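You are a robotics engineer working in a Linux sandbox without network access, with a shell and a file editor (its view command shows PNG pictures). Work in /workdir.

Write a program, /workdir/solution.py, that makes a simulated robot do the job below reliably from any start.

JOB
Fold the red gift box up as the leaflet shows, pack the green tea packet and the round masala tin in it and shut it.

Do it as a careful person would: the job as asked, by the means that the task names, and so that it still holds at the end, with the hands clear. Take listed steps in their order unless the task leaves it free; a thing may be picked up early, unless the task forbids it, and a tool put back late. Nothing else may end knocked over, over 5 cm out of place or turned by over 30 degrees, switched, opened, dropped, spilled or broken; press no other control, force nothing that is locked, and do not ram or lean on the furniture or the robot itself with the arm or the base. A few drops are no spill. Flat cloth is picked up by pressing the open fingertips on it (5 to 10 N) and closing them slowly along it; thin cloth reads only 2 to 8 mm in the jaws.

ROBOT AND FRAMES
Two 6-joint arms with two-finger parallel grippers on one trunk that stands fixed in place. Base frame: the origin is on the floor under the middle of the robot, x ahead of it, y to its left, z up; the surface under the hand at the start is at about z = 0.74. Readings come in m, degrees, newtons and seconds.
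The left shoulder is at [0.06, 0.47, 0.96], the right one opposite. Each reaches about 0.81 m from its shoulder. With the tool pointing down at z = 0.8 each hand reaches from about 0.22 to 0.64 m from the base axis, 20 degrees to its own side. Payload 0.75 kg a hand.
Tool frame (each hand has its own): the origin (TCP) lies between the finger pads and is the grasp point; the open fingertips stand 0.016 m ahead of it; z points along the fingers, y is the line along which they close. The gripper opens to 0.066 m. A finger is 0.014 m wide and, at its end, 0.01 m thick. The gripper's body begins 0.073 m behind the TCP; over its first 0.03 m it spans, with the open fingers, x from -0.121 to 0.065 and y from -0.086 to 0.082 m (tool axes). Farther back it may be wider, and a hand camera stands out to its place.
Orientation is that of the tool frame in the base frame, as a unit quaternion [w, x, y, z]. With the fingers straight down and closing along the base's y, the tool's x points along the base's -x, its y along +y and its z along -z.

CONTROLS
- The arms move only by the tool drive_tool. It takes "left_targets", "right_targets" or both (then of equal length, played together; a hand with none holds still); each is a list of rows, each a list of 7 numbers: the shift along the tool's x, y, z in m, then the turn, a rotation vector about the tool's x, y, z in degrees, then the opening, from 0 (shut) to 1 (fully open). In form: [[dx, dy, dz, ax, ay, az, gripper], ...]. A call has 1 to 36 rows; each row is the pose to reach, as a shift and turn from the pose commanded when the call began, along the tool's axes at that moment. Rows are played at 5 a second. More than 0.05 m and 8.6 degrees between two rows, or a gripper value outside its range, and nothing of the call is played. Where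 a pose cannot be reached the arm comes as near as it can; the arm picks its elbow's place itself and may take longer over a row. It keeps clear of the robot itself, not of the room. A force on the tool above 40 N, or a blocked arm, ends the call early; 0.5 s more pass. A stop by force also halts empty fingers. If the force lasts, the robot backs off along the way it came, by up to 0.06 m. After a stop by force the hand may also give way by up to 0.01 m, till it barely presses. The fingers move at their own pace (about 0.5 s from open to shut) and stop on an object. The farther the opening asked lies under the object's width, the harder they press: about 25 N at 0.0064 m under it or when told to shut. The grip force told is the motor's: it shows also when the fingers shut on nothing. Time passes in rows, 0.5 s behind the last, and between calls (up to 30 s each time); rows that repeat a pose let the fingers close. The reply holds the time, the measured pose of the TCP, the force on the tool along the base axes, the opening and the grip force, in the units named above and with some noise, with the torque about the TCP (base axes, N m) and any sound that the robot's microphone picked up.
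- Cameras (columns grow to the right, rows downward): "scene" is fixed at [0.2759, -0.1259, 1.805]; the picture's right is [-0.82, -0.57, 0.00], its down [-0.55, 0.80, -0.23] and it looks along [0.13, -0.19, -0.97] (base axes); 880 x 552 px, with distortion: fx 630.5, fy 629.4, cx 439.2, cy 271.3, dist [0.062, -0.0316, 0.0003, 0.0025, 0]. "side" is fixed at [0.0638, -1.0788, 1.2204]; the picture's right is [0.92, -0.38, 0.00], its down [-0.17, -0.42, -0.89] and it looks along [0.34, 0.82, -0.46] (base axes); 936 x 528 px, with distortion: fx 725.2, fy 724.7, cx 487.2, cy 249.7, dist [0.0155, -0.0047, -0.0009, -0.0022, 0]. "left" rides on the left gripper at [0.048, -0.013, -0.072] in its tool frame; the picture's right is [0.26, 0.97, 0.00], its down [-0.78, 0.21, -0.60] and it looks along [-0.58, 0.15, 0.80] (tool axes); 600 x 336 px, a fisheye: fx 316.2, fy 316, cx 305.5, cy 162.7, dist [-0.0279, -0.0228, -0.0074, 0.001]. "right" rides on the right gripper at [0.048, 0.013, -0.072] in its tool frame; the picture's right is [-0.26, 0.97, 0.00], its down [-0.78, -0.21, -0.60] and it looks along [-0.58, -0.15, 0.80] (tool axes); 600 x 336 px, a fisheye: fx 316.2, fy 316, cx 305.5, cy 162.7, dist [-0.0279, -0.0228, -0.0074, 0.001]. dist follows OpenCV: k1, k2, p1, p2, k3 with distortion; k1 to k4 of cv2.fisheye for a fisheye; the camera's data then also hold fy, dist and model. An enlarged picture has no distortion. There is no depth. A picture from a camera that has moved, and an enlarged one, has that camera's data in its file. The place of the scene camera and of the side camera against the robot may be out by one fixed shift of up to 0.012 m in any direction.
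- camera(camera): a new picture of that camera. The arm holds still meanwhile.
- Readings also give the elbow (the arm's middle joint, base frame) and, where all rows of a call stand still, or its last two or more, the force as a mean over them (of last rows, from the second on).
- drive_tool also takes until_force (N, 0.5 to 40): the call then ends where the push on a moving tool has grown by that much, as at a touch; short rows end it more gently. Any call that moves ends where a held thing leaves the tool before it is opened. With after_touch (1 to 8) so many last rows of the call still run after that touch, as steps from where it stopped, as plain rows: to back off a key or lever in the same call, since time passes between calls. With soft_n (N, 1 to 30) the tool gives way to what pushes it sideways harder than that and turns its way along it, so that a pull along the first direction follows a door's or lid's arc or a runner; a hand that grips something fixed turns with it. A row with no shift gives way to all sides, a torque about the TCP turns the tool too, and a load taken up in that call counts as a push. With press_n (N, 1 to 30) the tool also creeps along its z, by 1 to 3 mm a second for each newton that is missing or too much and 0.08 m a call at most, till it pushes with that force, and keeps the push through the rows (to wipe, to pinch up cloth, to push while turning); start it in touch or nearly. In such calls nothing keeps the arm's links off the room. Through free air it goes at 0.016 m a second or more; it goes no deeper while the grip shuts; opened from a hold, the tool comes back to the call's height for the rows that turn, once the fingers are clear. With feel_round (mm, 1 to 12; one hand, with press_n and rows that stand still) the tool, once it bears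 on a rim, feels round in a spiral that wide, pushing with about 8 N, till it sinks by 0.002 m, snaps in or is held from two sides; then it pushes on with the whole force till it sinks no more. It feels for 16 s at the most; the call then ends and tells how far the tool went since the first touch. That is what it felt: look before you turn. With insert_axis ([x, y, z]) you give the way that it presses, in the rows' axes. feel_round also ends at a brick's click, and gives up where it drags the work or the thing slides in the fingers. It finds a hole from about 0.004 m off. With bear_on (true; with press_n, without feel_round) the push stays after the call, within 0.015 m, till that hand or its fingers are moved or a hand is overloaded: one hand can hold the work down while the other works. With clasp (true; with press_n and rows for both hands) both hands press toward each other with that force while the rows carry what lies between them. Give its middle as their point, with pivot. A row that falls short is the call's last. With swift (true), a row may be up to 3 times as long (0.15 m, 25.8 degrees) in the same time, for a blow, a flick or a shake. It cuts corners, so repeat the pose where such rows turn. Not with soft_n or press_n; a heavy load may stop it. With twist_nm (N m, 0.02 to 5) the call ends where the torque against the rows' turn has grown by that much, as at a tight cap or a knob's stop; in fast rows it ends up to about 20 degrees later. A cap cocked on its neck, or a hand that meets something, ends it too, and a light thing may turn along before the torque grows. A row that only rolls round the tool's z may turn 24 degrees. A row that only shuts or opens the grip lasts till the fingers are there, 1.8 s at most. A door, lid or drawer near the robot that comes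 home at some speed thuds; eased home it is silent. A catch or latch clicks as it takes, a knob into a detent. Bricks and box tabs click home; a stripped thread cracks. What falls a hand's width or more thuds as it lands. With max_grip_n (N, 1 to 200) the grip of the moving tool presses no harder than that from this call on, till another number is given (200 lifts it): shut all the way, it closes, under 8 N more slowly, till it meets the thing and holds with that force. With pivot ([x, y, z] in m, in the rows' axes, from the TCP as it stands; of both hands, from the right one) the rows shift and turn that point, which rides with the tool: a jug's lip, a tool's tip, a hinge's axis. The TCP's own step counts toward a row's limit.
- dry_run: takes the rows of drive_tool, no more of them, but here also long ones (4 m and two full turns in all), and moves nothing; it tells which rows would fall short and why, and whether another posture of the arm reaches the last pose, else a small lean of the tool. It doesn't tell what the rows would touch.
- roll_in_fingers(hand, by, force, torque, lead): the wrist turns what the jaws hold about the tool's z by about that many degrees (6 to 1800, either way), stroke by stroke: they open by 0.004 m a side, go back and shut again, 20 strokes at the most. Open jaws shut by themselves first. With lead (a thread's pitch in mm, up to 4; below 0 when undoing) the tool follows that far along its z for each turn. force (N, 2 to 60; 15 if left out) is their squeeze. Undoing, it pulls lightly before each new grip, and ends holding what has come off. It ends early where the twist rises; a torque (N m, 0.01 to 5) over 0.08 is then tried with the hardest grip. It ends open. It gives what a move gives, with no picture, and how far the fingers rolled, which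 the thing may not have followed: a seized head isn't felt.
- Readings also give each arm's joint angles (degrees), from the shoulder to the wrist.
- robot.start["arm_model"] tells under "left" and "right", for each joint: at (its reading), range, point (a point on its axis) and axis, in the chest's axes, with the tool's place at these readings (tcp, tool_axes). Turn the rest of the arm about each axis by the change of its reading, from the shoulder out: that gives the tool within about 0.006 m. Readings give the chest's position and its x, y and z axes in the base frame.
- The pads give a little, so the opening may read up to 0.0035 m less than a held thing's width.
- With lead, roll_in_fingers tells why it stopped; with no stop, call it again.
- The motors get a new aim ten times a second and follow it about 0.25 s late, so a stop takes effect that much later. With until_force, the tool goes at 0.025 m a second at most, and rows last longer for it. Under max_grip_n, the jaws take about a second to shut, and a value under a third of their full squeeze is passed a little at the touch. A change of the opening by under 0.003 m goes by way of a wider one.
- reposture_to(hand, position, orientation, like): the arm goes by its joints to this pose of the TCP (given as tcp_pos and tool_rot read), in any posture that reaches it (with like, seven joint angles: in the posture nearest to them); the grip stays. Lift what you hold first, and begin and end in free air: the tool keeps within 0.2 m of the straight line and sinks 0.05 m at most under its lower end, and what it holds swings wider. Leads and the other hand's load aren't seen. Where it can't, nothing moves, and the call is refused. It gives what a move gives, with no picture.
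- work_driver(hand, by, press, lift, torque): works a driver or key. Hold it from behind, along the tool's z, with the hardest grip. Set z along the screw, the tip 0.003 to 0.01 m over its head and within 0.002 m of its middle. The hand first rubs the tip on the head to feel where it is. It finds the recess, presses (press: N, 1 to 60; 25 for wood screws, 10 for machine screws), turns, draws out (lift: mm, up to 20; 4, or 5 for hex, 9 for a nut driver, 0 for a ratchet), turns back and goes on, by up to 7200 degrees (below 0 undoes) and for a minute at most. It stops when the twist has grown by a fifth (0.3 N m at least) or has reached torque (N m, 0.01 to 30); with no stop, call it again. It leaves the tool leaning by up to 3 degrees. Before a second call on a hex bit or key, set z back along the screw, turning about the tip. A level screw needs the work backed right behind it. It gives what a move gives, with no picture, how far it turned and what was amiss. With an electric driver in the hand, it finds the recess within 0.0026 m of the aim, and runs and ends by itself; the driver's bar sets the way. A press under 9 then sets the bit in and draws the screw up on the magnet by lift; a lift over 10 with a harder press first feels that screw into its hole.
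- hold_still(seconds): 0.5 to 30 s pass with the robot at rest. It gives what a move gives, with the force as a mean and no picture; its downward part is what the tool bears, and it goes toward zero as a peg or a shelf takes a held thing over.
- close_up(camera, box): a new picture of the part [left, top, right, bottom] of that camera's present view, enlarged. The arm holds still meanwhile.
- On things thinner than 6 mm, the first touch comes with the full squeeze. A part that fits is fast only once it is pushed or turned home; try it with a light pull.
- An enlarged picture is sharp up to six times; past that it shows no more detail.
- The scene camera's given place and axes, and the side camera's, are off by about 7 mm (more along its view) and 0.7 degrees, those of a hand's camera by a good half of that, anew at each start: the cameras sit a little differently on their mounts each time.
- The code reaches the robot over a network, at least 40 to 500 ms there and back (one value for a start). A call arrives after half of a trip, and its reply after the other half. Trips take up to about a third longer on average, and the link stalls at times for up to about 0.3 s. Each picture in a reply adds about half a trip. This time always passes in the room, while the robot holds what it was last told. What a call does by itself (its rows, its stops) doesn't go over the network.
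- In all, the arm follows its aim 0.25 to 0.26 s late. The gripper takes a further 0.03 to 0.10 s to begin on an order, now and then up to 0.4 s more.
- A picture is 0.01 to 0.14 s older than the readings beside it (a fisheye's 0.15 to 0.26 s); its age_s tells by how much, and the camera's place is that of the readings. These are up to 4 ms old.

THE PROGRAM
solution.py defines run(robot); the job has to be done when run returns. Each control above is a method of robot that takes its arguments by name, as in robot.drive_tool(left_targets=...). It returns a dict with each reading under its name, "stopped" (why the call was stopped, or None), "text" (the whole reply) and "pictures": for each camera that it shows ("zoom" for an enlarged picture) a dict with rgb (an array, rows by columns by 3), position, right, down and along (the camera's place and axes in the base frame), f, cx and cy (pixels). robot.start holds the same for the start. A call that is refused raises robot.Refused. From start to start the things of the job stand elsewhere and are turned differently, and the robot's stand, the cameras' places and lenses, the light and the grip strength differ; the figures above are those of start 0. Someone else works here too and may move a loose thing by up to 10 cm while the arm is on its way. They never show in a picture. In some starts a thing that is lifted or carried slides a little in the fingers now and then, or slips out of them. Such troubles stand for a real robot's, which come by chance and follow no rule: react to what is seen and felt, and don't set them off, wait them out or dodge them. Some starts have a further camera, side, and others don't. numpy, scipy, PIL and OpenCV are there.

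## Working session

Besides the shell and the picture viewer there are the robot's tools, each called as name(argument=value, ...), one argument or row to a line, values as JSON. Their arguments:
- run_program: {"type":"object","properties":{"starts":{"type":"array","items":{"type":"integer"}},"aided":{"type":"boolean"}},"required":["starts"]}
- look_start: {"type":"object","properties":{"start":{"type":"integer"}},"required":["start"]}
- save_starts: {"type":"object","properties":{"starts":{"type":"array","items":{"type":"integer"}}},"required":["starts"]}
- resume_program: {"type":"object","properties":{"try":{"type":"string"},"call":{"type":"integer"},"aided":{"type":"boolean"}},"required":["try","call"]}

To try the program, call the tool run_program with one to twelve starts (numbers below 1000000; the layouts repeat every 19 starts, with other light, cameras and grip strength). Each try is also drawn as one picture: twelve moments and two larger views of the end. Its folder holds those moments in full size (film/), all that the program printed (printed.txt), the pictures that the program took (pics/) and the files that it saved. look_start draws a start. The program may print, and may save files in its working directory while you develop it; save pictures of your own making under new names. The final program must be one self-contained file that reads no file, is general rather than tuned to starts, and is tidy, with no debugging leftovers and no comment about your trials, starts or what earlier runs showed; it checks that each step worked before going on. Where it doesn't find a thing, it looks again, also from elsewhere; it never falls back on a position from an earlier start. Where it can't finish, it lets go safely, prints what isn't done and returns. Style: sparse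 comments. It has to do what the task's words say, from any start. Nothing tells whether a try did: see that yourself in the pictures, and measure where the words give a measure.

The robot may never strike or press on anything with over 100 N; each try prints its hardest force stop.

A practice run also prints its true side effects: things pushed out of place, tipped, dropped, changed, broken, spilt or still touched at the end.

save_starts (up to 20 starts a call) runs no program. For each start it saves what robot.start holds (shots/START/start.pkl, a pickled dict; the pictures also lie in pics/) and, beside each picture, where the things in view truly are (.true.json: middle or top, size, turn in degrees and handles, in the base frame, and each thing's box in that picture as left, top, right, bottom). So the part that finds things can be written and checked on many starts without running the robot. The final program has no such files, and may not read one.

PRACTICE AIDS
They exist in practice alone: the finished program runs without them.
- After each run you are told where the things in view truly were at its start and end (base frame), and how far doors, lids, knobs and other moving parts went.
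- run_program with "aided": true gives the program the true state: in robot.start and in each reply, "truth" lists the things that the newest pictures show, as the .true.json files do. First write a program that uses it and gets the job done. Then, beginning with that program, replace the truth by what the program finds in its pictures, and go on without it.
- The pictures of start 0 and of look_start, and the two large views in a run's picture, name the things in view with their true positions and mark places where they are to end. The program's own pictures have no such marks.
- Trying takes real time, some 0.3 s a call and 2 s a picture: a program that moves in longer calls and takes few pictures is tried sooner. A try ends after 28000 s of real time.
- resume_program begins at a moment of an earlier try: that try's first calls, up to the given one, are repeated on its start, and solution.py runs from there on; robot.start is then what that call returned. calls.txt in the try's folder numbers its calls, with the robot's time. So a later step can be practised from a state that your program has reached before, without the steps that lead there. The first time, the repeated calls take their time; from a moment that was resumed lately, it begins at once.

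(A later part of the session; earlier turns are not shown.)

```bash
cd /workdir; cat src/f_eyes.py src/g_worker.py
```

```text
class Eyes:
    """The cameras, with their places and the arms' joint offsets learned from views of the flat blank."""

    def __init__(self, robot, body):
        self.robot, self.body, self.scene = robot, body, robot.start["pictures"]["scene"]
        self.grey = {name: balance(picture["rgb"]) for name, picture in robot.start["pictures"].items()}
        self.fix = {name: np.zeros(6) for name in (*HANDS, "scene")}
        self.mount, self.sightings, self.places = {}, [], []
        for hand in HANDS:
            (p, R), (eye, C) = body.arm[hand].told, given_pose(robot.start["pictures"][hand])
            self.mount[hand] = (eye - p) @ R, R.T @ C

    def pose(self, camera, q=None, picture=None):
        fix = self.fix[camera]
        if camera == "scene":
            eye, C = given_pose(picture or self.scene)
            return eye + fix[:3], exp(fix[3:]) @ C
        arm, (eye, C) = self.body.arm[camera], self.mount[camera]
        p, R = arm.fk((arm.q if q is None else q) + arm.offset)
        return p + R @ (eye + fix[:3]), R @ exp(fix[3:]) @ C

    def view(self, camera, picture=None, things=()):
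        """A view in which the arms and the things, given as sets of points, are left out."""
        picture = picture or self.robot.camera(camera=camera)["pictures"][camera]
        view = View(picture, *self.pose(camera, picture=picture), self.grey[camera], (1.5, 0.2) if camera == "scene" else (0.7, 0.25))
        parts = list(things)
        for hand, arm in self.body.arm.items():
            p, R, joints, _ = arm.links(arm.q + arm.offset)
            if hand != camera:
                parts += list(p + corners(gripper(arm.width * 1000)).reshape(-1, 8, 3) @ R.T / 1000)
            if camera == "scene":
                ball = 0.035 * np.r_[np.eye(3), -np.eye(3)]
                parts += [np.r_[a + ball, b + ball] for a, b in (joints[1:3], joints[[2, 4]])]
        for part in parts:
            if ((part - view.eye) @ view.R[:, 2]).min() > 0.02:
                view.hide(part)
        view.done_hiding()
        return view

    def zoom(self, points, things=()):
        """The scene camera's view, enlarged to these points."""
        whole = View({**self.scene, "rgb": self.scene["rgb"][:4, :4]}, *self.pose("scene"), self.grey["scene"], None)
        uv, size = whole.pixels(points), V(*self.scene["rgb"].shape[1::-1])
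        half = size * np.clip(((np.ptp(uv, axis=0) + 50) / size).max(), 0.2, 1) / 2
        middle = np.clip((uv.min(0) + uv.max(0)) / 2, half, size - half)
        box = [int(v) for v in (*(middle - half), *(middle + half))]
        return self.view("scene", self.robot.close_up(camera="scene", box=box)["pictures"]["zoom"], things)

    def sight(self, camera, view):
        """Records where the camera stands against the flat blank at its latest place, if that shows well enough."""
        view.slack = (15, 3)
        fit = Fit([view], self.places[-1], {})
        fit.search(48, 9, 8)
        fit.refine({}, (14, 10, 7, 5, 3.5, 2.5, 2, 2), slack=0.001)
        if not fit.holds():
            return False
        origin, B = place(fit.at)
        origin, B = origin + B @ fit.drift[0, :3] / 1000, B @ exp(np.radians(fit.drift[0, 3:]))
        spread = 3 * fit.doubt[3:, 3:] + np.diag(np.repeat((0.3, 0.1) if camera == "scene" else (0.8, 0.2), 3) ** 2)
        q = None if camera == "scene" else self.body.arm[camera].q
        turn = view.R.T @ self.pose(camera, q)[1]
        self.sightings.append((len(self.places) - 1, camera, q, (view.eye - origin) @ B, B.T @ view.R @ turn, np.linalg.inv(np.linalg.cholesky(spread))))
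        return True

    def adjust(self):
        """Fits the blank's places, the cameras' places and the joint offsets to all sightings."""
        arms, places = self.body.arm, np.array(self.places)
        prior = np.r_[np.tile(np.r_[np.radians([1, 1.5, 1.5, 2.5, 2.5, 2.5]), [0.003] * 3, np.radians([0.3] * 3)], 2), [0.009] * 3, np.radians([0.5] * 3)]

        def apply(x):
            for k, hand in enumerate(HANDS):
                arms[hand].offset, self.fix[hand] = (x[:30] * prior)[12 * k:12 * k + 12].reshape(2, 6)
            self.fix["scene"] = x[24:30] * prior[24:]
            return places + x[30:].reshape(-1, 3) * (0.01, 0.01, 1)

        def residuals(x):
            origin, B = place(apply(x))
            rows = [x[:30], 0.01 * x[30:]]
            for k, camera, q, eye, C, weight in self.sightings:
                p, R = self.pose(camera, q)
                r = weight @ np.r_[(p - R @ C.T @ eye - origin[k]) @ B[k] * 1000, np.degrees(log(B[k].T @ R @ C.T))]
                rows.append(r / (1 + r @ r / 40) ** 0.25)
            return np.concatenate(rows)

        before = {hand: arm.offset for hand, arm in arms.items()}
        start = np.r_[np.concatenate([np.r_[arms[h].offset, self.fix[h]] for h in HANDS] + [self.fix["scene"]]) / prior, 0 * places.ravel()]
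        self.places = list(apply(least_squares(residuals, start, ftol=1e-4).x))
        for hand, arm in arms.items():
            arm.aim = arm.aim + arm.offset - before[hand]


def partner(hand):
    return HANDS[hand == "left"]


def between(name, low, high, step=3):
    return [{name: angle} for angle in np.arange(low, high + 0.1, step)]


def thing_corners(name, at, height=0):
    outline = np.array(THINGS[name]) * 1.1
    return to_world(at, np.vstack([np.insert(outline, 2, height + z, 1) for z in (0, 17)]))


class Worker:
    """Moves the hands about the box and keeps track of it."""

    def __init__(self, robot):
        self.robot, self.body = robot, Body(robot)
        self.arm, self.eyes = self.body.arm, Eyes(robot, self.body)
        self.room = Room(self.arm)
        self.at, self.angles, self.unsure, self.held_from = None, {}, [], 0
        self.holding, self.carrying, self.packed, self.calibrated = {}, {}, {}, set()

    def angle(self, name):
        return self.angles.get(name, 0)

    def expect(self, angles, *unsure):
        """The angles that the next move should leave, and the options among which the next look is to choose."""
        self.angles.update(angles)
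        self.unsure += unsure

    def wait(self, seconds=0.5):
        self.body.take(self.robot.hold_still(seconds=seconds))

    def world(self, points, at=None):
        origin, B = place(self.at if at is None else at)
        return [(origin + B @ p / 1000, B @ R, None if g is None else g / 1000, -n * Z if np.isscalar(n) else B @ n) for p, R, g, n in points]

    def go(self, hand, points, step=0.035, limit=None, at=None):
        points = [opened(point, 0)[0] for point in points] if hand in self.carrying else points
        self.body.move(step=step, limit=limit, **{hand: self.world(points, at)})

    def box_points(self):
        return to_world(self.at, dots(self.angles))

    def obstacles(self, hand):
        other = self.arm[partner(hand)]
        p, R, joints, _ = other.links(other.aim)
        blocks = gripper(other.width * 1000)
        points = [p + np.r_[corners(blocks), blocks.mean(1)] @ R.T / 1000, np.linspace(joints[2], joints[4], 8) - 0.03 * Z, self.room.thing_points()]
        return np.vstack(points + ([] if self.at is None else [self.box_points()]))

    def travel(self, hand, goal, opening=None):
        arm, load = self.arm[hand], self.carrying.get(hand, [None])[0]
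        blocks = gripper(1000 * max(opening or 0, arm.width), load)
        nodes, rows = self.room.route(hand, goal, blocks, self.obstacles(hand)), []
        arm.bias = 0.3 * arm.bias
        for a, b in zip(nodes, nodes[1:]):
            if a[4] * b[4] < 0:
                if rows:
                    self.body.play({hand: rows})
                self.body.repose(hand, b)
                rows = []
                continue
            p, R = arm.fk(np.linspace(a, b, 21))
            turn = np.degrees(np.arccos(np.clip(((R[1:] * R[:-1]).sum((1, 2)) - 1) / 2, -1, 1)))
            n = int(20 * max(np.linalg.norm(np.diff(p, axis=0), axis=1).max() / 0.04, turn.max() / 7.5) * (1.3 if load else 1)) + 1
            rows += [(q, arm.grip, 0 * Z) for q in np.linspace(a, b, n + 1)[1:]]
        rows.append((goal, arm.grip, 0 * Z))
        if opening is not None and not load:
            rows[len(rows) // 2:] = [(q, opening, push) for q, _, push in rows[len(rows) // 2:]]
        self.body.play({hand: rows}, None if load else 200)

    def travel_to(self, hand, point, flip, at=None):
        p, R, opening, _ = self.world([point], at)[0]
        self.travel(hand, self.arm[hand].ik(p, R, flip)[0], opening)

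    def park(self, hand):
        arm = self.arm[hand]
        p = V(0.3, 0.42 if hand == "left" else -0.47, 1.0)
        q = arm.ik(p, rot(Z, 40 if hand == "left" else -40) @ DOWN, False)[0]
        if np.abs(q - arm.aim).max() > 0.1:
            self.travel(hand, q)

    def withdraw(self, hand):
        """Opens the hand where it is and draws it back."""
        arm = self.arm[hand]
        p, R = arm.pose()
        if self.room.clearance(arm, arm.aim, gripper(1000 * arm.width), self.obstacles(hand))[0] > 25 and p[2] > BOARD_Z + 0.04:
            return
        opening = min(max(arm.width + 0.008, 0.024), OPEN)
        self.body.play({hand: [(arm.q + arm.offset, arm.grip, 0 * Z)] * 2})
        self.body.move(step=0.012, limit=200, **{hand: [(p + 0.002 * Z, R, g) for g in (opening / 2 + arm.width / 2, opening, opening)]})
        for away in (Z - R[:, 2], -R[:, 2], Z):
            try:
                return self.body.move(step=0.015, **{hand: [(p + 0.07 * unit(away), R)]})
            except Trouble:
                continue

    def postures(self, hand, targets, far):
        """Of random postures that aim the hand's camera at the targets from these distances, the clear ones."""
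        arm, rng = self.arm[hand], np.random.default_rng(len(far))
        roll, bearing, tilt, flip = rng.random((4, len(far)))
        R = about(2, 2 * np.pi * bearing) @ about(1, np.radians(58) * tilt) @ about(2, 2 * np.pi * roll) @ DOWN
        eye = self.eyes.mount[hand][0]
        ray = R @ unit(-eye * (0.8, 1, 1))
        p = targets - ray * far[:, None] - R @ eye
        q, room = arm.ik(p, R, flip < 0.25)
        ok = np.flatnonzero((room > 0.1) & (np.abs(q[:, 4]) > 0.35) & (p[:, 2] > 0.82) & (ray[:, 2] < -0.5))[:350]
        gap, outline = self.room.clearance(arm, q[ok], gripper(66), self.obstacles(hand)[::3])
        ok = ok[(gap > 38) & (outline[..., 2].min(-1) > 0.8)]
        return q[ok], far[ok]

    def viewpoints(self, hand, count):
        """A tour of postures, as unlike as can be, from which the hand's camera sees the blank."""
        arm, (far, aside) = self.arm[hand], np.random.default_rng(0).random((2, 3000))
        targets = to_world(self.at, V(0, 60, 0)) + aside[:, None] * 0.1 * unit((arm.shoulder - place(self.at)[0]) * (1, 1, 0))
        q, far = self.postures(hand, targets, 0.2 + 0.25 * far ** 2)
        q, chosen = q[far <= np.percentile(far, 55)] if len(q) > 40 else q, [arm.aim]
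        for k in range(min(count, len(q))):
            unlike = np.linalg.norm((q[:, None] - chosen) * (3, 3, 3, 1, 1.5, 0.7), axis=-1).min(1)
            chosen.append(q[(unlike * ((q[:, 4] < 0) == (hand == "right" and k >= count - 2))).argmax()])
        tour = [chosen.pop(0)]
        while chosen:
            tour.append(chosen.pop(np.argmin([np.abs(c - tour[-1]).max() + 9 * (c[4] * tour[-1][4] < 0) for c in chosen])))
        return tour[1:]

    def lookout(self, hand, focus, elsewhere):
        """A posture from which the hand's camera sees this point of the box and that leaves the scene camera its view."""
        arm, target = self.arm[hand], to_world(self.at, V(*focus))
        q, far = self.postures(hand, target, np.linspace(0.21, 0.42, 2500 + elsewhere)[np.random.default_rng(0).permutation(2500)])
        if not len(q):
            return arm.aim
        p, R, joints, _ = arm.links(q)
        eye, scene = to_local(self.at, p + R @ self.eyes.mount[hand][0]) - focus, self.eyes.pose("scene")[0]
        blocks = gripper(66)
        body = np.concatenate([p[:, None] + np.r_[corners(blocks), blocks.mean(1)] @ np.swapaxes(R, 1, 2) / 1000,
                               np.linspace(joints[:, 2], joints[:, 4], 12, axis=1)], 1)

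        def shadow(points):
            return ((points - scene) / (points - scene)[..., 2:])[..., :2]

        hidden = (cKDTree(shadow(self.box_points())).query(shadow(body), distance_upper_bound=0.02)[0] < 1).mean(1)
        way = np.abs((q - arm.aim) * (2, 2, 2, 1, 1, 1)).max(1) + 2 * (q[:, 4] * arm.aim[4] < 0)
        bearing = eye / np.linalg.norm(eye, axis=1)[:, None]
        behind = np.maximum(bearing[:, 1] + 0.25, 0) * (self.angle("back") > 45)
        cost = 2.5 * hidden + 6 * far + 3 * behind + 3 * np.abs(bearing[:, 2] - 0.78) + (-0.3 if elsewhere else 0.35) * way
        return q[cost.argmin()]

    def views(self, *hands, whole=False):
        self.wait()
        things = [thing_corners(name, at) for name, at in self.room.things.items()]
        things += [thing_corners(name, self.in_world(at), 2) for name, at in self.packed.items()]
        for hand, (name, _, _) in self.carrying.items():
            p, R = self.arm[hand].pose()
            things.append(p + corners(gripper(64, name)[-1:]) @ R.T / 1000)
        scene = self.eyes.view("scene", things=things) if whole else self.eyes.zoom(self.box_points(), things)
        return [scene] + [self.eyes.view(hand, things=things) for hand in hands]

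    def in_world(self, local):
        return V(*to_world(self.at, V(*local[:2], 0))[0, :2], self.at[2] + local[2])

    def in_box(self, at):
        return V(*to_local(self.at, place(at)[0])[0, :2], at[2] - self.at[2])

    def believe(self, fit):
        self.at, self.angles, self.unsure = fit.at, fit.angles, []

    def look(self, hand="right", focus=(0, 0, 30)):
        """Finds the box's place and angles anew: near where it was, else all round, else from elsewhere."""
        for tries in range(4):
            if tries == 2 and partner(hand) not in self.holding:
                self.park(partner(hand))
            self.travel(hand, self.lookout(hand, focus, tries // 2), OPEN)
            unsure = self.unsure + [between("lid", self.angle("lid") - 10, self.angle("lid") + 10, 2)] * bool(self.angle("back") > 20)
            views = self.views(hand)
            fit = Fit(views, self.at, self.angles)
            fit.track(unsure, 35)
            if fit.holds():
                self.believe(fit)
                return views
            fit = Fit(self.views(whole=True) + views[1:], self.at, self.angles)
            fit.track(unsure, 130)
            if fit.holds():
                self.at = fit.at
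        raise Trouble("the box doesn't look as it should")

    def glance(self, hand):
        """A last look from where the hand stands, before it touches the box."""
        views = self.views(hand)
        fit = Fit(views, self.at, self.angles)
        fit.refine({name: 1.5 for name in self.angles}, (10, 7, 5, 3.5, 2.5, 2), slack=3)
        if not fit.holds(25):
            raise Trouble("the box has moved")
        self.believe(fit)
        return views

    def reach(self, hand, make, variants=((),)):
        """Takes the hand to the start of the best of the paths make(*variant), and gives that variant."""
        margins = np.array([self.room.margin(hand, make(*variant), self.at[None], tall_points(self.angles))[0] for variant in variants])
        merit = np.minimum(margins, 12) - 0.2 * np.arange(len(variants))[:, None] - 2.0 * ((self.arm[hand].aim[4] < 0) != V(0, 1))
        k, flip = np.unravel_index((merit - 99 * (margins < 0)).argmax(), merit.shape)
        if margins[k, flip] < -1:
            raise Trouble("the %s hand doesn't reach the box" % hand)
        self.travel_to(hand, key_poses(make(*variants[k]))[0], flip)
        self.glance(hand)
        self.go(hand, key_poses(make(*variants[k]))[:1])
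        self.body.settle(hand, tol=0.0012)
        return variants[k]

    def enter(self, hand, make, *variants, step=0.012):
        """Reaches the best path, follows it to the box, and gives the path."""
        path = make(*self.reach(hand, make, variants or ((),)))
        self.go(hand, path["enter"][1:], step)
        return path

    def hold(self, hand, s):
        if hand not in self.holding:
            self.park(partner(hand))
            paths = holds(s, self.angles)
            path = self.enter(hand, lambda path: path, *[(path,) for path in paths])
            self.body.settle(hand, tol=0.0015, tries=1 + (self.angle(("outer", s)) < 10))
            self.holding[hand], self.held_from = self.world(path["leave"]), s
            self.go(hand, path["hold"], 0.004)

    def let_go(self):
        for hand in list(self.holding):
            self.body.move(step=0.015, **{hand: self.holding.pop(hand)})
            self.park(hand)

    def slide(self, hand, path, flip, way):
        self.park(partner(hand))
        self.travel_to(hand, path["enter"][0], flip)
        self.glance(hand)
        way = way + (self.at - way[0]) * np.linspace(1, 0, len(way))[:, None]
        self.go(hand, path["enter"][:1])
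        self.body.settle(hand, tol=0.0015, tries=2)
        self.go(hand, path["enter"][1:], 0.012)
        self.go(hand, path["hold"], 0.004, 15)
        held, flat = path["hold"][-1], not has_handle(self.angles)
        count = int(distance(way[1:], way[:-1]).sum() / (7 if flat else 13)) + 2
        rows = np.array([np.interp(np.linspace(0, 1, count), np.linspace(0, 1, len(way)), column) for column in way.T]).T
        points = [self.world([held if flat else raised(held, 2)], at)[0] for at in rows]
        # A pressed blank drags on the board, and the arm must lead by that force.
        points = [(*b[:3], b[3] - 0.3 * b[3][2] * (b[0] - a[0]) / (np.linalg.norm(b[0] - a[0]) + 1e-4)) for a, b in zip(points, points[1:])]
        try:
            self.body.move(**{hand: points + points[-1:]})
        finally:
            p, R = self.arm[hand].pose()
            self.at = rows[1 + np.argmin([np.linalg.norm(point[0] - p) + 0.1 * np.linalg.norm(point[1] - R) for point in points])]
        self.go(hand, path["leave"], 0.015, 200)
        if hand == "left":
            self.park(hand)
        self.look()

    def plan(self, teams, near):
        self.check_things()
        return plan_station(self.room, self.at, self.angles, teams, near)

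    def bring(self, teams, near=None, spare=3):
        """Slides the box to where one of the teams of hands can do its work, and tells which."""
        for slides in range(5):
            margins = [team_margin(self.room, team, self.at[None], self.angles)[0] for team in teams]
            if max(margins) > (0.5 if slides else spare) and self.room.standing(self.at[None], self.angles, 12)[0] > -15:
                return int(np.argmax(np.minimum(margins, 6)))
            team, slide = self.plan(teams, near)
            if slide is None:
                return team
            self.slide(*slide)
        raise Trouble("the box doesn't stay where it is slid")

    def find_blank(self):
        self.wait()
        view = self.eyes.view("scene")
        fit = Fit([view], red_middle(view) * (1, 1, 0), {})
        fit.search(130, 180, 13)
        fit.search(15, 6, 5)
        fit.refine({})
        if not fit.holds(100):
            raise Trouble("the flat box is not in sight")
        self.believe(fit)
        return view

    def find_thing(self, name):
        """Looks all over the board and round it, first by the scene camera and then by the hands' cameras."""
        self.room.things.pop(name, None)
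        for camera in ("scene", *HANDS):
            for hand in set(HANDS) - set(self.holding):
                self.park(hand)
            self.wait()
            view = self.eyes.view(camera)
            for _ in range(3 if camera == "scene" else 1):
                at, score = find_thing(view, name, self.room.board, 480)
                view.hide(thing_corners(name, at))
                if camera == "scene":
                    at, score = find_thing(self.eyes.zoom(to_world(at, V((-60, -60, 17), (60, 60, 17)))), name, at, 24)
                if score > 0.45:
                    self.room.things[name] = at
                    return
        raise Trouble("the %s is not in sight" % name)

    def check_things(self):
        """Sees whether the loose things still lie where they did."""
        view = self.eyes.view("scene") if self.room.things else None
        for name, near in list(self.room.things.items()):
            at, score = find_thing(view, name, near, 120)
            if score > 0.4:
                self.room.things[name] = at
            elif view.sample(view.free, to_world(near, V(0, 0, 17)))[0] > 0.5:
                self.find_thing(name)

    def calibrate(self, hand):
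        """Learns the hand's joint offsets and its camera's place from views of the flat blank."""
        eyes = self.eyes
        self.park(partner(hand))
        self.park(hand)
        self.find_blank()
        first, good = len(eyes.sightings), 0
        eyes.places.append(self.at)
        eyes.sight("scene", eyes.zoom(self.box_points()))
        for q in self.viewpoints(hand, 15 if hand == "right" else 11):
            self.travel(hand, q, OPEN)
            self.wait()
            if eyes.sight(hand, eyes.view(hand)):
                good += 1
                if good in (1, 3):
                    eyes.adjust()
        eyes.adjust()
        self.park(hand)
        view = self.find_blank()
        if good < 5 or distance(self.at, eyes.places[-1]) > 5:
            del eyes.sightings[first:]
            eyes.adjust()
        else:
            self.calibrated.add(hand)
        self.room.board = find_board(view, self.room.board)
```

```bash
cd /workdir; cat src/h_job.py
```

```text
WORK = V(0.39, -0.14)


def side_options(s, outers, bends, share):
    return [{("outer", s): outer, ("rim", s): share * bend, ("inner", s): (1 - share) * bend} for outer in outers for bend in bends]


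def side_paths(s):
    return [inner_flap(s).path(), back_ear_path(s), front_ear_path(s), raise_side_path(s), break_rim_path(s), roll_side_path(s)]


class Job(Worker):
    """Each step tells True if its work is done; else it makes one move toward that and looks at the outcome."""

    def __init__(self, robot):
        super().__init__(robot)
        self.breaks = {1: 0, -1: 0}

    def get_ready(self, hand):
        if hand in self.calibrated:
            return True
        if self.room.board is None:
            view = self.eyes.view("scene", self.eyes.scene)
            self.room.board = find_board(view, red_middle(view))
            for name, arm in self.arm.items():
                self.body.repose(name, arm.aim)
        self.calibrate(hand)

    def clear_place(self):
        for name in THINGS:
            if name not in self.room.things and not self.carrying:
                self.find_thing(name)
        near = [name for name, at in self.room.things.items() if np.linalg.norm(at[:2] - WORK) < 0.225]
        if not near and not self.carrying:
            return True
        self.set_aside(near[0] if near else None)

    def lift_flap(self, flaps, angle):
        flap, = self.reach("right", Flap.path, [(flap,) for flap in flaps])
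        arm, length = self.arm["right"], flap.length
        inset, lean, push = min(9, (66 - length * cosd(angle)) / 2 + 1.5), -2.2 if angle < 7 else -0.6, 19
        self.go("right", [flap.pose(inset, lean, 66, up=9)], 0.02)
        self.body.settle("right")
        self.go("right", [flap.pose(inset, lean, 66, n, up) for n, up in ((0, 2), (push / 3, 0.5), (push, 0), (push, 0))], 0.004)
        # The tool rocks till the pinning finger bears enough of a load that the squeeze can't make slip.
        for k in range(8):
            pinned = k > 0 and (lean > -1 or arm.torque @ place(self.at)[1] @ flap.axis < 0.15)
            if pinned and (arm.force[2] > 18.5 or push >= 30):
                break
            lean, push = lean + 0.25 * (not pinned), min(push + 0.7 * (21.5 - arm.force[2]) * (k > 0), 30)
            self.go("right", [flap.pose(inset, lean, 66, push)])
        self.go("right", [flap.pose(inset, lean, 66, push, 0, length * cosd(angle) + inset - 10)] * 4, limit=10)
        inset = np.clip(1000 * arm.width + 1 - length * cosd(angle), 0, 14)

        a = np.arange(angle, 90)
        x, z = inset + 10 + length * cosd(a), length * sind(a) - 1
        up = z[0] * cosd(lean) - x[0] * sind(lean)
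        leans, widths, rows = np.degrees(np.arctan2(z, x) - np.arcsin(up / np.hypot(x, z))), np.sqrt(x * x + z * z - up * up) - 10, []
        # The edge creeps off the fingertip, so the lift is brisk.
        for lean in np.linspace(lean, flap.lean, 8)[1:]:
            width = np.interp(lean, leans, widths)
            rows.append(flap.pose(inset, lean, width, np.interp(lean, (10, 40), (0.9 * push, 0.72 * push)), 0, max(width - 11, 0)))
        self.body.move(turn=8, right=self.world(rows))
        self.wait(1.5)
        free = [flap.pose(inset, lean, *w) for w in ((width, 5), (width / 2 + 33, 5), (66, 5), (66, 0, 5), (66, 0, 10))]
        self.go("right", free + [backed(free[-1], 20), backed(free[-1], 40)], limit=200)

    def lift_ear(self, wall, s):
        ear = wall + " ear", s
        self.expect({}, between(ear, 0, 60))
        self.lift_flap(ear_flaps(wall, s), self.angle(ear))
        self.expect({ear: 28})
        self.look(focus=(90 * s, 70 * END[wall], 15))

    def make_handle(self):
        """Pressing on the flat blank doesn't turn it, so an ear is lifted to hold it by."""
        if has_handle(self.angles):
            return True
        ears = [("front", 1), ("back", 1), ("back", -1), ("front", -1)]
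        ears = [(wall, s) for wall, s in ears if self.angle((wall + " ear", s)) > 6] or ears
        teams = [[("right", [flap.path() for flap in ear_flaps(*ear)]), ("right", ear_grips(*ear, 30))] for ear in ears]
        self.lift_ear(*ears[self.bring(teams)])

    def raise_wall(self, wall):
        """A lifted ear serves as the handle."""
        angle = self.angle(wall)
        if angle > 80:
            return True
        ears = {s: self.angle((wall + " ear", s)) for s in (1, -1)}
        sides = [s for s in ears if ears[s] > max(6, ears[-s]) and angle < 20] or list(ears)
        lifted = {s: angle >= 20 or ears[s] > 22 for s in sides}
        teams = [[("right", [end_wall_path(wall, s, angle, ears[s] if lifted[s] else 32)])]
                 + [("right", [flap.path() for flap in ear_flaps(wall, s)])] * (not lifted[s]) for s in sides]
        s = sides[self.bring(teams, (0.35, -0.15, -104) if wall == "back" else (0.38, -0.14, -60))]
        if not lifted[s]:
            return self.lift_ear(wall, s)
        ear = wall + " ear", s
        path = self.enter("right", end_wall_path, (wall, s, angle, ears[s]))
        self.expect({wall: 85, ear: 0}, between(wall, 0, 100, 2), between(ear, -24, 60, 4))
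        self.go("right", path["shut"], 0.004)
        self.body.move(turn=5, right=self.world(path["bend"]))
        self.wait(6)
        self.go("right", path["ease"] + path["leave"])
        self.look(focus=(60 * s, 50 * END[wall], 30))

    def bend(self, s):
        return self.angle(("rim", s)) + self.angle(("inner", s))

    def to_side(self, s, stage):
        """A place for this stage of a side, and if there is one for the stages that follow it. The left hand holds the box."""
        paths, near = side_paths(s)[stage:3 if stage < 3 and s > 0 else 6], (0.37, -0.14, -98) if s > 0 else (0.39, -0.14, 85)
        team = [("right", [paths[0]]), ("left", holds(-s, self.angles))]
        if self.holding and (self.held_from == s or team_margin(self.room, team[:1], self.at[None], self.angles)[0] < 0.5):
            self.let_go()
            self.look()
        if not self.holding:
            try:
                self.bring([team + [("right", [path]) for path in paths[1:]]], near)
            except NoRoom:
                self.bring([team], near)
        if stage:
            self.hold("left", -s)

    def crease_side(self, s):
        bend = self.bend(s)
        if bend > 17:
            return True
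        self.let_go()
        self.to_side(s, 0)
        self.lift_flap([inner_flap(s)], bend)
        self.expect({("rim", s): 2, ("inner", s): 20}, side_options(s, [0], range(0, 49, 3), 0.1))
        self.look(focus=(150 * s, 0, 10))

    def fold_ear(self, wall, s):
        ear = wall + " ear", s
        if self.angle(ear) > 79:
            return True
        self.to_side(s, 1 if wall == "back" else 2)
        path = self.enter("right", *((back_ear_path, (s,)) if wall == "back" else (front_ear_path, (s, self.angle(ear) - 4))), step=0.015)
        self.expect({ear: 87}, between(wall, 68, 100, 2), between(ear, -9, 111))
        self.go("right", path.get("shut", []) + path["bend"], 0.008)
        self.wait(5)
        self.go("right", path["ease"] + path["leave"], 0.015)
        self.look(focus=(70 * s, 0, 30))

    def raise_side(self, s):
        self.to_side(s, 3)
        bend = self.bend(s)
        path = self.enter("right", raise_side_path, (s, self.angle(("outer", s)), bend))
        self.body.settle("right")
        self.expect({("outer", s): 42}, side_options(s, range(0, 71, 6), bend + V(-6, 0, 6, 12, 20, 30), 0.1))
        self.go("right", path["raise"], 0.008)
        self.wait(2)
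        self.go("right", path["leave"], 0.015)

    def break_rim(self, s):
        self.to_side(s, 4)
        path = self.enter("right", break_rim_path, (s, self.angle(("outer", s)), self.bend(s)))
        self.body.settle("right")
        self.expect({("outer", s): 51, ("rim", s): 42, ("inner", s): 32}, side_options(s, range(24, 91, 7), range(20, 160, 10), 0.55))
        self.go("right", path["bend"], 0.006)
        self.wait(2)
        self.go("right", path["leave"], 0.012)

    def roll_over(self, s):
        self.to_side(s, 5)
        path, top = self.enter("right", roll_side_path, (s,)), press_side_path(s)
        options = side_options(s, range(36, 101, 8), range(40, 170, 12), 0.4) + side_options(s, (87, 90, 93), [180], 0.5)
        self.expect({(name, s): 90 for name in ("outer", "rim", "inner", "front ear", "back ear")}, options)
        self.go("right", path["roll"], 0.006)
        self.go("right", path["squeeze"], limit=22)
        self.go("right", path["leave"] + top["enter"][:1] * 3 + top["enter"][1:], 0.02, 200)
        self.body.settle("right", tol=0.001)
        self.go("right", top["press"], 0.003)
        self.go("right", top["leave"], 0.012)

    def roll_side(self, s):
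        outer, bend = self.angle(("outer", s)), self.bend(s)
        if outer > 85 and bend > 165:
            return True
        if outer < 22:
            self.raise_side(s)
        elif self.breaks[s] < 1 + (bend < 55):
            self.break_rim(s)
            self.breaks[s] += 1
        else:
            self.roll_over(s)
            self.breaks[s] = 0
        self.look(focus=(85 * s, 0, 40))

    def grasps(self, name, leans):
        """Per hand that reaches the thing, its best way to pick it up: (hand, turn, lean, flip), the best first."""
        found, points = [], np.vstack([self.box_points()[::2], self.room.thing_points(name)])
        for hand in HANDS:
            ways = [(min(margin, 14) - 0.2 * abs(lean - leans[0]) - 4 * flip + 9 * (hand in self.calibrated), hand, turn, lean, flip)
                    for lean in leans for turn in range(0, 360, 30 if name == TIN else 180)
                    for flip, margin in enumerate(self.room.margin(hand, pick_path(name, turn, lean), self.room.things[name][None], points=points)[0]) if margin > 1]
            found += [max(ways)] if ways else []
        return [way[1:] for way in sorted(found, reverse=True)]

    def has(self, hand, name):
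        return abs(1000 * self.arm[hand].width - (54.5 if name == TIN else 50.5)) < 5

    def pick(self, name, hand, turn, lean, flip):
        path, near = pick_path(name, turn, lean), self.room.things[name]
        self.travel_to(hand, path["enter"][0], flip, near)
        self.wait()
        at, score = find_thing(self.eyes.view(hand), name, near, 42)
        at[2] = near[2] + (at[2] - near[2] + 90) % 180 - 90 if name == TEA else near[2]
        if score < 0.4:
            return self.find_thing(name)
        self.room.things[name] = at
        if distance(at, near) > 20:
            return
        self.go(hand, path["enter"][:2], 0.02, at=at)
        self.body.settle(hand, tol=0.001)
        self.go(hand, path["enter"][2:] * 2, 0.008, at=at)
        self.go(hand, opened(path["enter"][-1], 30, *[0] * 6), limit=16, at=at)
        del self.room.things[name]
        self.carrying[hand] = name, turn, lean
        self.go(hand, path["leave"], 0.015, at=at)
        self.check_load()

    def check_load(self):
        for hand, (name, _, _) in list(self.carrying.items()):
            if not self.has(hand, name):
                del self.carrying[hand]
                raise Trouble("the %s is not in the hand" % name)

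    def set_down(self, hand, path, at=None):
        above, near, end = path["enter"]
        self.go(hand, [above, near], 0.012, at=at)
        self.body.settle(hand, tol=0.001)
        self.go(hand, [end, end], 0.005, at=at)
        del self.carrying[hand]
        self.go(hand, [end] * 4 + path["leave"], 0.012, 200, at)

    def get_at(self, name):
        """Rakes a thing in that lies too far out, or else slides the box away from it."""
        at, points = self.room.things[name], np.vstack([self.box_points()[::2], self.room.thing_points(name)])
        hand = min(HANDS, key=lambda hand: np.linalg.norm((at - self.arm[hand].shoulder)[:2]))
        out = (at - self.arm[hand].shoulder)[:2]
        for aside in (0, 20, -20, 40, -40) if np.linalg.norm(out) > 0.57 else ():
            ground = V(*at[:2], np.degrees(np.arctan2(out[1], out[0])) + aside)
            length = np.clip(1000 * (np.linalg.norm(out) - 0.55) / cosd(aside), 35, 110)
            extent, end = to_local(ground, thing_corners(name, at))[:, 0].max(), to_world(ground, -length * X)
            for path in (rake_path(extent, length, lean) for lean in (30, 40, 50)):
                if self.room.off_board(end) < -28 and self.room.margin(hand, path, ground[None], points=points)[0, 0] > 1:
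                    self.travel_to(hand, path["enter"][0], False, ground)
                    self.body.settle(hand, tol=0.0015)
                    self.go(hand, path["enter"] + path["pull"] + path["leave"], 0.008, at=ground)
                    return self.find_thing(name)
        slide = self.plan([[]], self.at + 0.15 * unit((self.at - at) * (1, 1, 0)))[1]
        if slide is None:
            raise Trouble("no hand reaches the %s" % name)
        self.slide(*slide)

    def set_aside(self, name):
        """Lays the thing, or the one in a hand, on a free part of the board from where it can be packed."""
        if not self.carrying:
            grasps = self.grasps(name, (15, 0, 30, 40))
            if not grasps:
                return self.get_at(name)
            self.pick(name, *grasps[0])
        for hand, (name, turn, lean) in list(self.carrying.items()):
            grid = np.stack(np.meshgrid(np.arange(-375, 376, 30), np.arange(-165, 166, 33), 0), -1).reshape(-1, 3)
            spots, points = to_world(self.room.board, grid)[:, :2], np.vstack([self.box_points()[::3], self.room.thing_points()])
            free = cKDTree(points[:, :2]).query(spots)[0]
            sight = np.linspace(np.insert(spots, 2, BOARD_Z, 1), self.eyes.pose("scene")[0], 40, axis=1)[:, 1:]
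            spots = np.array([(*spot, yaw) for spot in spots[(free > 0.072) & (self.room.open_air(sight) > 20)] for yaw in range(0, 360, 30)])
            path, flip = pick_path(name, turn, lean), int(self.arm[hand].aim[4] < 0)
            margin = self.room.margin(hand, path, spots, points=points)[:, flip]
            box_at_work = [(*(WORK + 0.13 * V(cosd(a), sind(a))), z) for a in range(0, 360, 30) for z in (0.8, 0.89, 0.97)]
            points = np.vstack([box_at_work, self.room.thing_points()])
            later = np.max([self.room.margin(hand, pick_path(name, t, LEAN[name]), spots, points=points).max(-1) for t in (0, 180)], 0)
            margin = np.minimum(margin, later)
            if margin.max() < 2:
                raise Trouble("there is no free place for the %s" % name)
            spot = spots[(np.minimum(margin, 10) + 120 * np.minimum(np.linalg.norm(spots[:, :2] - WORK, axis=1), 0.42) - 99 * (margin < 2)).argmax()]
            self.travel_to(hand, path["enter"][0], flip, spot)
            self.check_load()
            self.set_down(hand, path, spot)
            self.room.things[name] = spot
            self.park(hand)
            self.check_things()

    def find_packed(self, name, views, near):
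        at, score = max((find_thing(view, name, self.in_world(near), 54, 2) for view in views), key=lambda found: found[1])
        if score > 0.35 and (np.abs(self.in_box(at)[:2]) < (62, 36)).all():
            self.packed[name] = self.in_box(at)
        else:
            self.packed.pop(name, None)

    def pack(self, name):
        if name in self.packed:
            return True
        self.let_go()
        s = -1 if TIN in self.packed and self.packed[TIN][0] < 0 else 1
        middle = berth(name, s)

        def team(hand):
            return [(hand, [path]) for path in [pack_path(name, middle)] + [nudge_path(s, *middle[:2])] * (name == TIN)]

        if self.carrying and team_margin(self.room, team(*self.carrying), self.at[None], self.angles)[0] < 0:
            return self.set_aside(name)
        if not self.carrying:
            if name not in self.room.things:
                self.find_thing(name)
                if (np.abs(self.in_box(self.room.things[name])[:2]) < (62, 36)).all():
                    self.packed[name] = self.in_box(self.room.things.pop(name))
                    return None
            hands = [grasp[0] for grasp in self.grasps(name, [LEAN[name]])]
            if not hands:
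                return self.set_aside(name)
            hand = hands[self.bring([team(hand) for hand in hands])]
            self.park(partner(hand))
            for grasp in self.grasps(name, [LEAN[name]]):
                if grasp[0] == hand:
                    self.pick(name, *grasp)
        for hand in list(self.carrying):
            self.reach(hand, pack_path, [(name, middle)])
            self.check_load()
            at, score = find_thing(self.eyes.view(hand), name, self.in_world(middle), 18, 88)
            slip = (self.in_box(at) - middle)[:2] * (score > 0.4)
            self.set_down(hand, pack_path(name, middle[:2] - slip * (0, 1)))
            self.find_packed(name, self.look(hand, (0, 0, 0)), middle)

    def make_room(self):
        """Pushes the tin to one side of the box, so that the packet can lie beside it."""
        if TEA in self.packed or TIN not in self.packed or abs(self.packed[TIN][0]) > 35:
            return True
        x, y, _ = self.packed[TIN]
        variant = -1 if x < 0 else 1, x, np.clip(y, -10, 18)
        hand = HANDS[self.bring([[(hand, [nudge_path(*variant)])] for hand in HANDS])]
        self.park(partner(hand))
        path = self.enter(hand, nudge_path, variant)
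        self.go(hand, path["push"], 0.004)
        self.go(hand, path["leave"], 0.012)
        self.find_packed(TIN, self.look(hand, (0, 0, 0)), V(40 * variant[0], y, 0))

    def fold_wing(self, s):
        wing = "wing", s
        if self.angle(wing) > 85:
            return True

        def sweep():
            return wing_path(s, lid_offset(self.angles, 112))

        self.let_go()
        hand = HANDS[self.bring([[(hand, [sweep()]), (partner(hand), holds(-s, self.angles))] for hand in HANDS])]
        self.hold(partner(hand), -s)
        path = self.enter(hand, sweep, step=0.015)
        self.expect({wing: 91}, between(wing, -9, 120))
        self.go(hand, path["bend"], 0.008)
        self.wait(5)
        self.go(hand, path["ease"] + path["leave"], 0.012)
        self.let_go()
        self.look(hand, (40 * s, 40, 100))

    def wings_in(self):
        return all(self.fold_wing(s) for s in (-1, 1))

    def lid_paths(self, *makes):
        return [[("right", [make(sign, self.angle("back"), self.angle("lid")) for sign in (1, -1)]) for make in makes]]

    def on_lid(self, make):
        return self.enter("right", lambda sign: make(sign, self.angle("back"), self.angle("lid"), self.angle("tuck")), (1,), (-1,))

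    def fold_tuck(self):
        if self.angle("tuck") > 38:
            return True
        self.park("left")
        self.bring(self.lid_paths(tuck_path, shut_path), (0.41, -0.14, -88))
        if not self.wings_in():
            return None
        path = self.on_lid(tuck_path)
        self.expect({"tuck": 47}, between("tuck", -6, 90))
        self.go("right", path["shut"] + path["bend"])
        self.wait(4)
        self.go("right", path["ease"] + path["leave"])
        self.look(focus=(0, 30, 110))

    def shut_lid(self):
        if self.angle("back") + self.angle("lid") > 176:
            return True
        if self.angle("lid") < 20 and not (self.wings_in() and self.fold_tuck()):
            return None
        self.bring(self.lid_paths(shut_path), (0.41, -0.14, -88), 0.5)
        path = self.on_lid(shut_path)
        self.expect({"lid": 90, "tuck": 90, "back": 90}, between("lid", -9, 96), between("tuck", 30, 130, 5))
        self.go("right", path["fold"], 0.005)
        self.body.settle("right", tol=0.0015)
        self.go("right", path["carry"], 0.012)
        self.go("right", path["press"], 0.012)
        self.wait(4)
        self.go("right", path["leave"], 0.01)
        self.look(focus=(0, 0, 50))

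    def hands_off(self):
        for hand in sorted(set(HANDS) - set(self.carrying), key=lambda hand: hand in self.holding):
            try:
                self.let_go() if hand in self.holding else self.withdraw(hand)
            except (Trouble, self.robot.Refused):
                self.holding.pop(hand, None)

    def achieve(self, step, *args, moves=10):
        """Repeats a step till its work is done. After trouble the hands let go and the box is looked at anew."""
        lost, reason = False, "it didn't come out right"
        for _ in range(moves):
            try:
                if lost and self.calibrated:
                    self.look("left" if "right" in self.carrying else "right")
                    self.check_load()
                lost = False
                if step(*args):
                    return
            except (Trouble, self.robot.Refused) as trouble:
                lost, reason = True, str(trouble)
                self.hands_off()
        raise Trouble(reason)

    def steps(self):
        return [
            ("finding the box and the things", self.get_ready, "right"),
            ("clearing a place", self.clear_place),
            ("laying the blank in reach", self.get_ready, "left"),
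            ("lifting an ear", self.make_handle),
            ("the front wall", self.raise_wall, "front"),
            ("the back wall", self.raise_wall, "back"),
            *[step for s in (1, -1) for step in (("creasing a side", self.crease_side, s), ("a back ear", self.fold_ear, "back", s), ("a front ear", self.fold_ear, "front", s))],
            ("the left side wall", self.roll_side, -1),
            ("the right side wall", self.roll_side, 1),
            ("packing the tin", self.pack, TIN),
            ("making room for the tea", self.make_room),
            ("packing the tea", self.pack, TEA),
            ("the left wing", self.fold_wing, -1),
            ("the right wing", self.fold_wing, 1),
            ("the tuck flap", self.fold_tuck),
            ("shutting the lid", self.shut_lid),
        ]

    def finish(self):
        self.hands_off()
        for move in [lambda: self.set_aside(None)] * bool(self.carrying) + [lambda: self.park("left"), lambda: self.park("right")]:
            try:
                move()
            except (Trouble, self.robot.Refused) as trouble:
                print("While clearing away:", trouble)

    def work(self, first=0):
        steps = self.steps()
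        for k, (_, step, *args) in list(enumerate(steps))[first:]:
            try:
                self.achieve(step, *args)
            except Trouble as trouble:
                print("Stopped: %s. Not done: %s." % (trouble, ", ".join(dict.fromkeys(step[0] for step in steps[k:]))))
                break
        self.finish()
```

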